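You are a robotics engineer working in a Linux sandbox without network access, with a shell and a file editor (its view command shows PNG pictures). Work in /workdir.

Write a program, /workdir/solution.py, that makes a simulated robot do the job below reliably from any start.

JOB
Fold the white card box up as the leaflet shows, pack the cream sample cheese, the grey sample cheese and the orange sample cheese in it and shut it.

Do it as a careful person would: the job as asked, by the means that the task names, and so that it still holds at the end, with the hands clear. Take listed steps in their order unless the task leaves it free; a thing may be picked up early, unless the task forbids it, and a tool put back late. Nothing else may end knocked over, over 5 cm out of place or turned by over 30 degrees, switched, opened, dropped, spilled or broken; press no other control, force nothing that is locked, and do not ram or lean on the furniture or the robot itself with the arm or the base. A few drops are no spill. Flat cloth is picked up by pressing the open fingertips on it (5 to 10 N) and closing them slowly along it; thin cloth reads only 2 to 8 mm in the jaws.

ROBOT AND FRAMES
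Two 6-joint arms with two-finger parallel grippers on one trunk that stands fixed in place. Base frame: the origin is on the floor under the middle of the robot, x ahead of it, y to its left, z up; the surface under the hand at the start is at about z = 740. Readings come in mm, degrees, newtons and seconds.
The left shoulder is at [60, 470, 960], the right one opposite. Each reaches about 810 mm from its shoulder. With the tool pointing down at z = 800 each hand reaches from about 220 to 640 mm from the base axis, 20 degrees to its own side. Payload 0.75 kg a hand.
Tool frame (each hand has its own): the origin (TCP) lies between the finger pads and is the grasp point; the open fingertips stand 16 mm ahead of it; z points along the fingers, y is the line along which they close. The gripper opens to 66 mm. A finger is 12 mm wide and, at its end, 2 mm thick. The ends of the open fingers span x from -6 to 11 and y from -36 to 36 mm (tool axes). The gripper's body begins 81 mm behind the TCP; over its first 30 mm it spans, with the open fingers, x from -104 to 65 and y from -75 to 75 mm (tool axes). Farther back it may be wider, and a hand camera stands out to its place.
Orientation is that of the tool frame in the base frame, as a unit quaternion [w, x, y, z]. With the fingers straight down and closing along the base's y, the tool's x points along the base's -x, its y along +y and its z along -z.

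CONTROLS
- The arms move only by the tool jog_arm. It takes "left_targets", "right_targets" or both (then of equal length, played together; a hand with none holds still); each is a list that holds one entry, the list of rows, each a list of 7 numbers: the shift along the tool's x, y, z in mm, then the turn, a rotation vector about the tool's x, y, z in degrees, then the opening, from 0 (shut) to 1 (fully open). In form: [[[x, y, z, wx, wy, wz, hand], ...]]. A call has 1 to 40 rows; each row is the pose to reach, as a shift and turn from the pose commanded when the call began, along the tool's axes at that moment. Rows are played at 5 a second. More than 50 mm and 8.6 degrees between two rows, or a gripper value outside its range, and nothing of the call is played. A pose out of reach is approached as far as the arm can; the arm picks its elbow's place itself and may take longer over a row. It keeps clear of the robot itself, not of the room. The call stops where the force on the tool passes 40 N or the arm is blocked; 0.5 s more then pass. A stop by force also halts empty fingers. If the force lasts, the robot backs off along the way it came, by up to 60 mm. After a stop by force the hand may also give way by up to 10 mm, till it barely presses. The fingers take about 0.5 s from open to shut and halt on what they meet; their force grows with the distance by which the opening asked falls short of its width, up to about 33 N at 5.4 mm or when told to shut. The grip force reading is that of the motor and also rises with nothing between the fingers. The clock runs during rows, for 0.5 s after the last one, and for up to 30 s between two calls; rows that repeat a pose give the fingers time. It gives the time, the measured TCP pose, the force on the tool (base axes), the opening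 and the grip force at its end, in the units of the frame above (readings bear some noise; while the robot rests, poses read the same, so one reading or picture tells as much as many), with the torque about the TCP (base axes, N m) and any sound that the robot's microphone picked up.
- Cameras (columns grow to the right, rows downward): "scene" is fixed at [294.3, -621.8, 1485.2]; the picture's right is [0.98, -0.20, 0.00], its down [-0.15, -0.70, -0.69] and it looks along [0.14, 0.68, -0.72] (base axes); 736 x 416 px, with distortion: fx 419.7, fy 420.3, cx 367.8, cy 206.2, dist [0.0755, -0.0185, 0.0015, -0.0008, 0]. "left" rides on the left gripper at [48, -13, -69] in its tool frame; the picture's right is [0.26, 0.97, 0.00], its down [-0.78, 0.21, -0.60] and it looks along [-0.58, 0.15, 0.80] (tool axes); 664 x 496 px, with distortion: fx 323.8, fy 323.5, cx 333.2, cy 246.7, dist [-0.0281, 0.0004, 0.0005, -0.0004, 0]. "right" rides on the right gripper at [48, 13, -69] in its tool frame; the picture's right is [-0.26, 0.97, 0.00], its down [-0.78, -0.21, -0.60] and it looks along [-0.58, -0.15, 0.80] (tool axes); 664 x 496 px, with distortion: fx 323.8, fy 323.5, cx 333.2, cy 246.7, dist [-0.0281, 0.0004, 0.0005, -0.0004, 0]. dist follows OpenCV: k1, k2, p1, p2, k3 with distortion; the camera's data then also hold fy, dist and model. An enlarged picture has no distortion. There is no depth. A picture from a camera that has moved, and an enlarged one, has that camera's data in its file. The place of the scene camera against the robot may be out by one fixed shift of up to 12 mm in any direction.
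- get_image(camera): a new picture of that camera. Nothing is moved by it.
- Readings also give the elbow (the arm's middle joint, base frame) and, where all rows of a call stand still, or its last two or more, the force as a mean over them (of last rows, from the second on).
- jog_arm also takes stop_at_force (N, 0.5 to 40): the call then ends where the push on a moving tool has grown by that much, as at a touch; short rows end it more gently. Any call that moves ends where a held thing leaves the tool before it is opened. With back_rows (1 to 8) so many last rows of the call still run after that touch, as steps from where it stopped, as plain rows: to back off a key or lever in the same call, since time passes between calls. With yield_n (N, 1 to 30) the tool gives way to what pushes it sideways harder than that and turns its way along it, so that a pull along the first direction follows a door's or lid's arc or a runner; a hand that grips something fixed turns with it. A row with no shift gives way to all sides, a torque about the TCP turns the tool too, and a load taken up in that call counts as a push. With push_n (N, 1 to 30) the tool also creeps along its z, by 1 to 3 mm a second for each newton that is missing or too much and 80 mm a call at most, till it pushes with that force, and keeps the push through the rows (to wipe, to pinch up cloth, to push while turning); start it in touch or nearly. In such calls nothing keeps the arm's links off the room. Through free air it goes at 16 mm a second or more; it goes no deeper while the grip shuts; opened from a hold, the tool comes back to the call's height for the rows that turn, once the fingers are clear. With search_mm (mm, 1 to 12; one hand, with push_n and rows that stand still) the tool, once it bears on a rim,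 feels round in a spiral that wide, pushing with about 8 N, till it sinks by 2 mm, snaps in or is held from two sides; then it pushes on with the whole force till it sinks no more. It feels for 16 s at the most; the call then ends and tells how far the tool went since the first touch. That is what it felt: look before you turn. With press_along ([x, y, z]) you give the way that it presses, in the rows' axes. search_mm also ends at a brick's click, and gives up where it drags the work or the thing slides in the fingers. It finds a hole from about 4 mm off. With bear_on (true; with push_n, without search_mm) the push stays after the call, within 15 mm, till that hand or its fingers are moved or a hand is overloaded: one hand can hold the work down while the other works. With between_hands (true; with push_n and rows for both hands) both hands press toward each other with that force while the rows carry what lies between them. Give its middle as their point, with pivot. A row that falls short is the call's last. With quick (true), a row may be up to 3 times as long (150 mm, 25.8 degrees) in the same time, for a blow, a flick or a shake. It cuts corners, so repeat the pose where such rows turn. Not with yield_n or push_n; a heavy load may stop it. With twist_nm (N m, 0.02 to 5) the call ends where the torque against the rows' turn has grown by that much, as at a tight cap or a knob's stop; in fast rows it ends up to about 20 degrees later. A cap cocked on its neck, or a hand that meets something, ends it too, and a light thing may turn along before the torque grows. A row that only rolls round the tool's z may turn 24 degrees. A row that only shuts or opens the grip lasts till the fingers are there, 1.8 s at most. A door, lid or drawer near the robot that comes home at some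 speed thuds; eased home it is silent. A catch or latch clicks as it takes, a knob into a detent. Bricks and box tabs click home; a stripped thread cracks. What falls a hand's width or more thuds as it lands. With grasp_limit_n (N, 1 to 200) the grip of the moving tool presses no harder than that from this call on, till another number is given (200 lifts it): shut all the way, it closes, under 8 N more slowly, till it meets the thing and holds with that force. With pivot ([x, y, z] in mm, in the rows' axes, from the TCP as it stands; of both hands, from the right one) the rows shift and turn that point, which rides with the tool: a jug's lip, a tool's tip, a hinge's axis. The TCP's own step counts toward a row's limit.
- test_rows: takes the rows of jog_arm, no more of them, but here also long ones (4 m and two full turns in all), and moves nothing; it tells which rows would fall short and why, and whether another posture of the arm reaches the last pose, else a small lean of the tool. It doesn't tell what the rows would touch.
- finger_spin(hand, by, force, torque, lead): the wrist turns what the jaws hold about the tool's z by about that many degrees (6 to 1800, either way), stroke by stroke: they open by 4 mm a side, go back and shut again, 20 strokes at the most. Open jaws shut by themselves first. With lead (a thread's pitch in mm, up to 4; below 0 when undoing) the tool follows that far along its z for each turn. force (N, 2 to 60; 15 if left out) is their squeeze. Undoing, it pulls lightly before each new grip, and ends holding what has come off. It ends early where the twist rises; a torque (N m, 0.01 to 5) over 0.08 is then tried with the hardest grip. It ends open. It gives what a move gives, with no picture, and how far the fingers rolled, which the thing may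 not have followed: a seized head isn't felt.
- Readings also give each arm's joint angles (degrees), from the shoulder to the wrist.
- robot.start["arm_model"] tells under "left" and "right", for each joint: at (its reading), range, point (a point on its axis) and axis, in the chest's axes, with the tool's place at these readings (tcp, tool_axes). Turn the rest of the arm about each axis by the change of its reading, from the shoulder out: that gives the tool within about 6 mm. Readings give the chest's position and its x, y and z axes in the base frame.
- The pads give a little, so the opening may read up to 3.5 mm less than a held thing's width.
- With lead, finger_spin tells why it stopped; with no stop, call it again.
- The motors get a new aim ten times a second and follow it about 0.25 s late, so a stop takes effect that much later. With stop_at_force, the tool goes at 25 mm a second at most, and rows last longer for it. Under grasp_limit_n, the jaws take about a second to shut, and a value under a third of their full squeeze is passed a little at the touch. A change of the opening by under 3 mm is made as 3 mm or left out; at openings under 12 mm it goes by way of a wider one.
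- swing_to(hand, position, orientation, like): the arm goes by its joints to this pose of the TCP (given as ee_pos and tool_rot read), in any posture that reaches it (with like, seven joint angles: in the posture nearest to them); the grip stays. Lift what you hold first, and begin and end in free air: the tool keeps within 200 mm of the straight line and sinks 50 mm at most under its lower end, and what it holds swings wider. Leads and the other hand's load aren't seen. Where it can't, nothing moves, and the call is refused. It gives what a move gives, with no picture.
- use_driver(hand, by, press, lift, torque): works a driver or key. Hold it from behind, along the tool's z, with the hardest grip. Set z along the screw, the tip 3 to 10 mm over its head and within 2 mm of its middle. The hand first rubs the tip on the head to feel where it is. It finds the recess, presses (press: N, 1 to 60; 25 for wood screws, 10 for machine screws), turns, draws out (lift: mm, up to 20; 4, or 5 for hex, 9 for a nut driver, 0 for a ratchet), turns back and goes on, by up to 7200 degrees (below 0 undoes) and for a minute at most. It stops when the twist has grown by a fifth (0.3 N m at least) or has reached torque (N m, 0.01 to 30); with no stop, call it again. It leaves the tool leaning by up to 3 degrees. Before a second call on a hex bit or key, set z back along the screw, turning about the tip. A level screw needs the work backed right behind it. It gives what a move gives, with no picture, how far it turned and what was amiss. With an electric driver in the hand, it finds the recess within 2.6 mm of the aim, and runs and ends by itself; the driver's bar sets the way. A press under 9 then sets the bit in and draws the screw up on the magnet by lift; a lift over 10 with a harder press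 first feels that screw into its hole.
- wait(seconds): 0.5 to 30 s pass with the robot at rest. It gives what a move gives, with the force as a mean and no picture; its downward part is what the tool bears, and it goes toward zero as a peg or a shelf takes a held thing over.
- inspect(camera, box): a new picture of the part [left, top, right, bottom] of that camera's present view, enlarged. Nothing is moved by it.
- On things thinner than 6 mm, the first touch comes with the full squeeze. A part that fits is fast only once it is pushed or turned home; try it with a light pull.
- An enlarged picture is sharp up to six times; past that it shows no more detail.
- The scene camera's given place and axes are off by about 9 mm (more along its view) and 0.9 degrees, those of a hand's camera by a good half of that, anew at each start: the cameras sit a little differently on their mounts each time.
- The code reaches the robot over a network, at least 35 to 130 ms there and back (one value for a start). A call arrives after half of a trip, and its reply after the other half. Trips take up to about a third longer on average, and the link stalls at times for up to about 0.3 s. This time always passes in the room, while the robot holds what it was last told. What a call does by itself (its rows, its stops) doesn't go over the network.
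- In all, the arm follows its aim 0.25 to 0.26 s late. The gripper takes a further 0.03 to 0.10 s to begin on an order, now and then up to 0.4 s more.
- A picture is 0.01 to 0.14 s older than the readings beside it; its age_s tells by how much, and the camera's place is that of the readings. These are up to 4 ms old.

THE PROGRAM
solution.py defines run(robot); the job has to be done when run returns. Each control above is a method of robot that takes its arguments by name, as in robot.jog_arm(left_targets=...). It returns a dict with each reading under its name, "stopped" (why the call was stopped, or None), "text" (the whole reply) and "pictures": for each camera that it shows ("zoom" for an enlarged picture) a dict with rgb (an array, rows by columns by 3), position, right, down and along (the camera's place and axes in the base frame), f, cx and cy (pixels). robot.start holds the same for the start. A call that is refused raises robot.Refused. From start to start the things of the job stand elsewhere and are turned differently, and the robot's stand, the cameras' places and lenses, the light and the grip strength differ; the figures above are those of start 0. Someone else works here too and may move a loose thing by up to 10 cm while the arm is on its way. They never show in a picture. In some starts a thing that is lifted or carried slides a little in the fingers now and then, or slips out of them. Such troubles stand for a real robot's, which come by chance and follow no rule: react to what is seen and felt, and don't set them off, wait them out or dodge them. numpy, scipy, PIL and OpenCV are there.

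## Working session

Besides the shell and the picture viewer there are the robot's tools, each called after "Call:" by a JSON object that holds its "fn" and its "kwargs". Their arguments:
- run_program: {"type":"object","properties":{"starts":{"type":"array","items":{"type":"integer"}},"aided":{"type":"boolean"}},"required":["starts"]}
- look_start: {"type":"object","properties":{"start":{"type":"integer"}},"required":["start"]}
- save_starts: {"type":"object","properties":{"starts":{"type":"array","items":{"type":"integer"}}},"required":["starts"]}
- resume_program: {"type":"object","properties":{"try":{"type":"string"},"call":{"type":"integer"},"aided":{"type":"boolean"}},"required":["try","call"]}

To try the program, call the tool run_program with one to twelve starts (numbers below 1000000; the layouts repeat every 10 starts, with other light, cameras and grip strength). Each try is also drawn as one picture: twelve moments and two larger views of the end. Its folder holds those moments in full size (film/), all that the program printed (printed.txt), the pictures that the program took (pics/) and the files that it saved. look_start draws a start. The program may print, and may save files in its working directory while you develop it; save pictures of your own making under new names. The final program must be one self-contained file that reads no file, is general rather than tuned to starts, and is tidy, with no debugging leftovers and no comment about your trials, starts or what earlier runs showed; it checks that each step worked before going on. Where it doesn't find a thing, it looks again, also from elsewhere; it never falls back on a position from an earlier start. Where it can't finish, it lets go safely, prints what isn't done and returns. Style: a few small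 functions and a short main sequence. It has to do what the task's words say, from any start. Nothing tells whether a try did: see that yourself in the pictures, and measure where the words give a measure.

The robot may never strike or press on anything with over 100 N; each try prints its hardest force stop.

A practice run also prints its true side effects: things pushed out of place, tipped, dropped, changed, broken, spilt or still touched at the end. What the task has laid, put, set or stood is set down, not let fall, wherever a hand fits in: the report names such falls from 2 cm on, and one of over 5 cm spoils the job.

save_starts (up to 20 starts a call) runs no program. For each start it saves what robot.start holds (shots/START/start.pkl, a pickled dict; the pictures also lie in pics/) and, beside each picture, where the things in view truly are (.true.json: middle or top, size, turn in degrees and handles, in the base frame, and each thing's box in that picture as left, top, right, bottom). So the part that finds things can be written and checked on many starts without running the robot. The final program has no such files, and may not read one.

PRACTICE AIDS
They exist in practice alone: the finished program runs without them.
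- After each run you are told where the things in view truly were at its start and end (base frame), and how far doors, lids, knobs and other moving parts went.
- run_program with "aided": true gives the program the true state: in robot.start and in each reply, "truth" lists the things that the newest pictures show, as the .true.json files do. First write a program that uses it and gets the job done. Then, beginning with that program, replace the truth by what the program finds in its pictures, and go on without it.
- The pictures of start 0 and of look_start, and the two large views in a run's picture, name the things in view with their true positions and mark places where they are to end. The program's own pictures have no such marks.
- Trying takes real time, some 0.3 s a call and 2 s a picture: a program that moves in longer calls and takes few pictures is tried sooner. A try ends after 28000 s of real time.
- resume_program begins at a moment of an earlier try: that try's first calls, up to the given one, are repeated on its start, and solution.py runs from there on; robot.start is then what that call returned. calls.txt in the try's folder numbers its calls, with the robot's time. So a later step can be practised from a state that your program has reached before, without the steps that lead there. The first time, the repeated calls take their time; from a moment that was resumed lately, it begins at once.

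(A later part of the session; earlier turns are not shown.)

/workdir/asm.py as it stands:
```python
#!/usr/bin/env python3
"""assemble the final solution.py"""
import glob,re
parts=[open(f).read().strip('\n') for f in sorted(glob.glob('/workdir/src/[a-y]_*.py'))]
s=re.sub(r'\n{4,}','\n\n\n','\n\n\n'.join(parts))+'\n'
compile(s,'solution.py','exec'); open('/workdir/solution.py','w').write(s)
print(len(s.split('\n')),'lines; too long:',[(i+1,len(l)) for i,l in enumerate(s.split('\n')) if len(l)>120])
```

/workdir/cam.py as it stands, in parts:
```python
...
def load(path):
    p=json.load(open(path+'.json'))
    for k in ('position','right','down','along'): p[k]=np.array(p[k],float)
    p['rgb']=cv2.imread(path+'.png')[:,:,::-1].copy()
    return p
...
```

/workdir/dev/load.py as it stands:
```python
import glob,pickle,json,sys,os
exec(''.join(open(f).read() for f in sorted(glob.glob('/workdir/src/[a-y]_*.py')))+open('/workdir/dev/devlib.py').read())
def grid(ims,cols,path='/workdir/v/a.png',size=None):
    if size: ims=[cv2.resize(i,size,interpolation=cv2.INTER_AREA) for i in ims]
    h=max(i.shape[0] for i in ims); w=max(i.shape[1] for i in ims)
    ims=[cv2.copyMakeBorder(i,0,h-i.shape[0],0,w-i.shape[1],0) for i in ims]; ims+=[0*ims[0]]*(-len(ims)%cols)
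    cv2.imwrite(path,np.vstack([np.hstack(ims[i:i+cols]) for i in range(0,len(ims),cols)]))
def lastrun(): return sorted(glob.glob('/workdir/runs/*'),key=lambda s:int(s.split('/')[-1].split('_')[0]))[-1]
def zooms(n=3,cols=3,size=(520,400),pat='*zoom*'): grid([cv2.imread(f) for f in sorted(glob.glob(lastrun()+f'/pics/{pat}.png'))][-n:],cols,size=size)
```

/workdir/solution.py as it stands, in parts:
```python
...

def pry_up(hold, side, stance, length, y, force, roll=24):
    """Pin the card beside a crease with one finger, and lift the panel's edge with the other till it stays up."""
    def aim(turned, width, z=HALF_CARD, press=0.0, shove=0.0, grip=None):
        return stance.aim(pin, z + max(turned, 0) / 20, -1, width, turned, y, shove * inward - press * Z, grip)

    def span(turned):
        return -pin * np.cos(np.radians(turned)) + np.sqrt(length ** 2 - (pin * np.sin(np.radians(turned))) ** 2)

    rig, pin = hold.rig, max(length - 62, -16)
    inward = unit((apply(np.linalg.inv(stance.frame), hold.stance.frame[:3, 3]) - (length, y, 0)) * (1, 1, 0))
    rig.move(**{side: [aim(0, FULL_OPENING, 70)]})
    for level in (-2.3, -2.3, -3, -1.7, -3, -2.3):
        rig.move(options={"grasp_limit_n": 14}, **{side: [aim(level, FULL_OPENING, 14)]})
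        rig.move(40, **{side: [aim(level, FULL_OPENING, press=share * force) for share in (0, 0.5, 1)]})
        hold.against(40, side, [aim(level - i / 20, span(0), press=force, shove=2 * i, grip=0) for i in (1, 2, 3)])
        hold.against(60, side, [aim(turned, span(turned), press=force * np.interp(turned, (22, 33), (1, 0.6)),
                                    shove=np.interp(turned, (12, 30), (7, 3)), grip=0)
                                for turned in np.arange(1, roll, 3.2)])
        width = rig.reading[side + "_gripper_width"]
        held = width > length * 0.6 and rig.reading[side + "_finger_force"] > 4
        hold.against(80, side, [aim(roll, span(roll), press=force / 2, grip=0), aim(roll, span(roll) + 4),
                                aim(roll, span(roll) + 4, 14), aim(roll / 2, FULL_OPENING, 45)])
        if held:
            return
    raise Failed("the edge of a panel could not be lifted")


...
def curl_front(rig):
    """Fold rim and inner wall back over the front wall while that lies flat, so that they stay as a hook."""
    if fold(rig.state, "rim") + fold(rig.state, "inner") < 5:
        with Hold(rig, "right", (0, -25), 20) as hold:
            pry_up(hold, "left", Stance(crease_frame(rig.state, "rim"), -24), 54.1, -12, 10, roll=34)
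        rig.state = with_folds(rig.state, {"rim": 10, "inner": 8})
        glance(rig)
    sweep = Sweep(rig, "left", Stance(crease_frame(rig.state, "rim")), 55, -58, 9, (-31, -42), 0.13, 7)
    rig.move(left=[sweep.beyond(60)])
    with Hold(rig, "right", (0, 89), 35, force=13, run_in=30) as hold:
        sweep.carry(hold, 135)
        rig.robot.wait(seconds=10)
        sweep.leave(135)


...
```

Call:
{"fn": "resume_program", "kwargs": {"try": "073_start305", "call": 83, "aided": true}}

```text
start 305: the program ran to its end; ended at 809 s after 458 calls; force stops 0; side effects: none; picture: runs/077_start305/film.png
truly, at the start (base frame, mm): white card box middle [462.0, -30.0, 741.0], turned -177.0 degrees; cream sample cheese middle [390.0, 253.0, 759.0], turned 162.0 degrees; white card box inside top [463.0, -31.0, 743.0], turned -177.0 degrees; grey sample cheese middle [682.0, 186.0, 758.0], turned -177.0 degrees; orange sample cheese middle [561.0, 280.0, 757.0], turned -148.0 degrees; white card box right side middle [361.0, -34.0, 741.0], turned to -0.0 degrees (shut 90.0, open 0.0); white card box right back ear middle [367.0, -140.0, 741.0], turned to 0.0 degrees (shut 90.0, open 0.0); white card box right front ear middle [356.0, 73.0, 741.0], turned to -0.0 degrees (shut 90.0, open 0.0); white card box inner wall middle [455.0, 132.0, 741.0], turned to 0.0 degrees (shut 90.0, open 0.0); white card box back wall middle [468.0, -136.0, 741.0], turned to -0.0 degrees (shut 90.0, open 0.0); white card box front wall middle [457.0, 77.0, 741.0], turned to -0.0 degrees (shut 90.0, open 0.0); white card box wall top middle [456.0, 104.0, 741.0], turned to -0.0 degrees (shut 90.0, open 0.0); white card box right lid wing middle [382.0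, -244.0, 741.0], turned to 0.0 degrees (shut 90.0, open 0.0); white card box lid middle [472.0, -237.0, 741.0], turned to 0.0 degrees (shut 90.0, open 0.0); white card box left front ear middle [558.0, 83.0, 741.0], turned to -0.0 degrees (shut 90.0, open 0.0); white card box left side middle [564.0, -25.0, 741.0], turned to -0.0 degrees (shut 90.0, open 0.0)
truly, at the end (base frame, mm): white card box middle [400.0, -83.0, 741.0], turned -178.0 degrees; cream sample cheese middle [390.0, 253.0, 759.0], turned 162.0 degrees; white card box inside top [400.0, -85.0, 743.0], turned -178.0 degrees; grey sample cheese middle [682.0, 186.0, 758.0], turned -177.0 degrees; orange sample cheese middle [561.0, 280.0, 757.0], turned -148.0 degrees; white card box left side middle [501.0, -80.0, 742.0], turned to 0.2 degrees (shut 90.0, open 0.0); white card box left back ear middle [504.0, -186.0, 742.0], turned to 0.3 degrees (shut 90.0, open 0.0); white card box front wall middle [397.0, 23.0, 742.0], turned to 0.1 degrees (shut 90.0, open 0.0); white card box wall top middle [396.0, 51.0, 742.0], turned to -0.0 degrees (shut 90.0, open 0.0); white card box inner wall middle [395.0, 78.0, 742.0], turned to -0.0 degrees (shut 90.0, open 0.0); white card box back wall middle [403.0, -189.0, 741.0], turned to 0.0 degrees (shut 90.0, open 0.0); white card box left front ear middle [498.0, 27.0, 742.0], turned to 0.1 degrees (shut 90.0, open 0.0); white card box left lid wing middle [497.0, -291.0, 742.0], turned to 0.5 degrees (shut 90.0, open 0.0); white card box right side middle [299.0, -86.0, 742.0], turned to 0.1 degrees (shut 90.0, open 0.0); white card box lid middle [406.0, -290.0, 741.0], turned to -0.0 degrees (shut 90.0, open 0.0); white card box right back ear middle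 [302.0, -192.0, 742.0], turned to 0.3 degrees (shut 90.0, open 0.0)
truly, parts that move: white card box right side turns from 90 (shut) to 0 (open) degrees: -0 at the start, -0 to 13 on the way, 0.1 at the end; white card box right back ear turns from 90 (shut) to 0 (open) degrees: 0 at the start, 0 to 0.4 on the way, 0.3 at the end; white card box right front ear turns from 90 (shut) to 0 (open) degrees: -0 at the start, -0 to 0.1 on the way, 0.1 at the end; white card box inner wall turns from 90 (shut) to 0 (open) degrees: 0 at the start, 0 to 0 on the way, -0 at the end; white card box back wall turns from 90 (shut) to 0 (open) degrees: -0 at the start, -0 to 0.2 on the way, 0 at the end; white card box front wall turns from 90 (shut) to 0 (open) degrees: -0 at the start, -0 to 0.1 on the way, 0.1 at the end; white card box wall top turns from 90 (shut) to 0 (open) degrees: -0 at the start, -0 to -0 on the way, -0 at the end; white card box right lid wing turns from 90 (shut) to 0 (open) degrees: 0 at the start, 0 to 0.5 on the way, 0.5 at the end
s- | 60/59:12(0) 59/58:12(0) 59/58:12(0) 58/58:12(0)
s- pin-12 limit9 | 61/60:13(0) 58/58:12(0) 59/58:12(1) 60/59:12(0)
s- pin-12 limit9 sh0.75 | 59/59:12(0) 59/58:12(0) 61/60:12(0) 61/60:12(0)
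s- pin-12 limit8 sh0.75 level-2.8 | 61/60:12(0) 60/59:13(0) 61/59:12(0) 59/58:12(0)
s- pin-12 limit9 sh0.75 df3 | 59/58:12(0) 60/59:12(0) 58/57:12(0) 60/59:12(0)
s+ | 59/55:11(0) 57/53:11(-1) 57/52:10(-1) 58/53:11(0)
s+ pin-12 limit9 | 58/57:10(-1) 58/57:11(0) 60/58:11(-1) 57/56:10(-1)
s+ pin-12 limit9 sh0.75 | 54/53:10(0) 57/56:10(-1) 59/58:11(0) 56/56:10(0)
s+ pin-12 limit8 sh0.75 level-2.8 | 56/56:11(0) 58/57:11(0) 55/54:11(0) 59/56:11(-1)
s+ pin-12 limit9 sh0.75 df3 | 56/30:1(0) 57/41:0(0) 59/58:11(0) 56/55:10(0)
```

```bash
cd /workdir; cat > dev/snd.py <<'EOF'
import glob,pickle,sys,re
for d in sorted(glob.glob(f'/workdir/runs/{sys.argv[1]}_start*')):
    f=open(d+'/log.pkl','rb'); out=[]; seen=set()
    while 1:
        try: n,v=pickle.load(f)
        except EOFError: break
        if n in seen: continue
        seen.add(n)
        t=pickle.loads(v)['reading']['text']
        for l in t.split('\n'):
            if re.search('click|thud|crack|sound|heard',l): out.append(f"{n}:{l.count('click')}c{l.count('thud')}t")
    print(d[-3:],*out)
EOF
python dev/snd.py 073; python dev/logs.py 73s306 l 360 425 | cut -c1-170 | grep -v "w6[46] tips -\?[0-9]*,-\?[0-9]*,2[0-9][0-9]"
```

```text
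200 369:2c0t
301 346:2c0t
302 343:2c0t
303 339:2c0t
304 384:2c0t
305 334:2c0t
306 415:2c0t
307 343:2c0t
308 323:2c0t
309 377:2c0t
360 |l w8 tips -6,-29,17 2,-24,17 e -5,4,-5 F -8,15,4  411,-70,0 be-=90 s-=85 be+=90 s+=83 fe-=85 fe+=84 
363 |l w8 tips -7,-30,17 1,-25,17 e -5,4,-5 F -8,15,4  411,-70,0  
364 |l w8 tips -5,-34,5 3,-28,5 e -3,-0,-1 F -2,2,12  411,-71,0  
365 |l w8 tips -8,-34,5 1,-28,5 e 6,5,-1 F 12,-10,7  411,-71,0  
366 |l w8 tips -16,-37,93 -7,-32,93 e -2,1,-3 F -0,1,-6  410,-72,0 inner=8 
378 |l w8 tips -5,-30,10 4,-25,10 e -4,3,-11 F -9,13,4  410,-72,0  
381 |l w8 tips -6,-31,10 3,-26,10 e -4,3,-11 F -9,13,4  410,-72,0  
382 |l w8 tips -4,-34,5 5,-29,5 e -2,-1,-1 F 1,-1,9  410,-72,0  
383 |l w9 tips -9,-32,6 0,-27,6 e 4,5,-1 F 12,-10,8  410,-72,0  
384 |l w8 tips -14,-35,92 -6,-30,92 e -1,1,-5 F -0,2,-6  410,-72,0  
401 |l w66 tips -1,81,83 -0,125,32 e -1,0,-2 F -7,6,5  410,-73,0  
402 |l w66 tips -1,72,77 -0,117,26 e -0,0,-2 F -7,7,4  410,-73,0  
403 |l w66 tips -4,40,91 -4,85,40 e -4,-1,-5 F -10,12,4  410,-72,0 front=88 fe-=92 fe+=94 
404 |l w44 tips -3,51,70 -4,83,36 e -3,-3,-1 F -10,13,4  410,-73,0 front=91 fe-=100 fe+=99 
405 |l w47 tips -1,48,56 -1,85,24 e -1,-1,-4 F -8,9,4  410,-73,0 rim=72 inner=14 fe+=96 fe-=96 s+=86 
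406 |l w41 tips 2,48,42 2,88,25 e -6,1,-6 F -10,11,4  410,-73,0 rim=93 inner=17 front=87 fe+=89 fe-=89 s+=89 s-=89 
407 |l w39 tips 4,49,36 4,89,33 e -3,2,-5 F -9,13,4  410,-73,0 rim=97 inner=24 
408 |l w35 tips 5,50,30 4,86,30 e -3,-0,-3 F -8,12,6  410,-73,0 inner=33 
409 |l w31 tips 5,53,20 4,86,20 e -3,-1,-5 F -5,8,1  410,-73,0 inner=49 STOP
410 |l w22 tips 6,61,17 6,85,17 e -2,-1,-2 F 7,-15,4  411,-73,0 inner=61 
411 |l w21 tips 6,61,18 6,85,18 e -2,-0,2 F -8,13,6  411,-73,0  
412 |l w16 tips 6,67,20 6,84,19 e -2,-1,4 F -11,17,8  411,-73,0 inner=85 rim=82 
413 |l w18 tips 6,65,17 6,85,19 e -2,-2,2 F -9,14,19  411,-73,0 inner=90 rim=77 
414 |l w9 tips 6,73,18 7,84,18 e -1,2,2 F -12,16,8  411,-73,0 inner=102 
415 |l w10 tips 7,73,16 7,85,18 e -1,2,1 F -12,18,20  411,-73,0 inner=99 rim=81 
416 |l w5 tips 8,77,71 8,84,71 e 0,3,-1 F -2,1,-5  411,-73,0  
417 |l w5 tips 8,77,71 8,84,71 e 0,3,-1 F -0,-0,-5  411,-73,0 rim=90 inner=90 
418 |l w5 tips 8,76,72 8,83,72 e 0,2,0 F -2,3,-5  412,-72,0  
```

```bash
cd /workdir; python - <<'EOF'
import glob
def sub(a,b):
    hits=[f for f in glob.glob('src/*.py') if a in open(f).read()]
    assert len(hits)==1 and open(hits[0]).read().count(a)==1,(a,hits)
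    s=open(hits[0]).read(); open(hits[0],'w').write(s.replace(a,b))
sub("def pry_up(hold, side, stance, length, y, force, roll=24):","def pry_up(hold, side, stance, length, y, force, roll=24, squeeze=9):")
sub("max(length - 62, -16)","max(length - 62, -12)")
sub('options={"grasp_limit_n": 14}','options={"grasp_limit_n": squeeze}')
sub("54.1, -12, 10, roll=34)","54.1, -12, 10, roll=34, squeeze=14)")
EOF
./asm.py; diff old/solution_v1.py solution.py; cp solution.py old/solution_v2.py
```

```text
1476 lines; too long: []
895c895
< def pry_up(hold, side, stance, length, y, force, roll=24):
---
> def pry_up(hold, side, stance, length, y, force, roll=24, squeeze=9):
903c903
<     rig, pin = hold.rig, max(length - 62, -16)
---
>     rig, pin = hold.rig, max(length - 62, -12)
907c907
<         rig.move(options={"grasp_limit_n": 14}, **{side: [aim(level, FULL_OPENING, 14)]})
---
>         rig.move(options={"grasp_limit_n": squeeze}, **{side: [aim(level, FULL_OPENING, 14)]})
1103c1103
<             pry_up(hold, "left", Stance(crease_frame(rig.state, "rim"), -24), 54.1, -12, 10, roll=34)
---
>             pry_up(hold, "left", Stance(crease_frame(rig.state, "rim"), -24), 54.1, -12, 10, roll=34, squeeze=14)
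```

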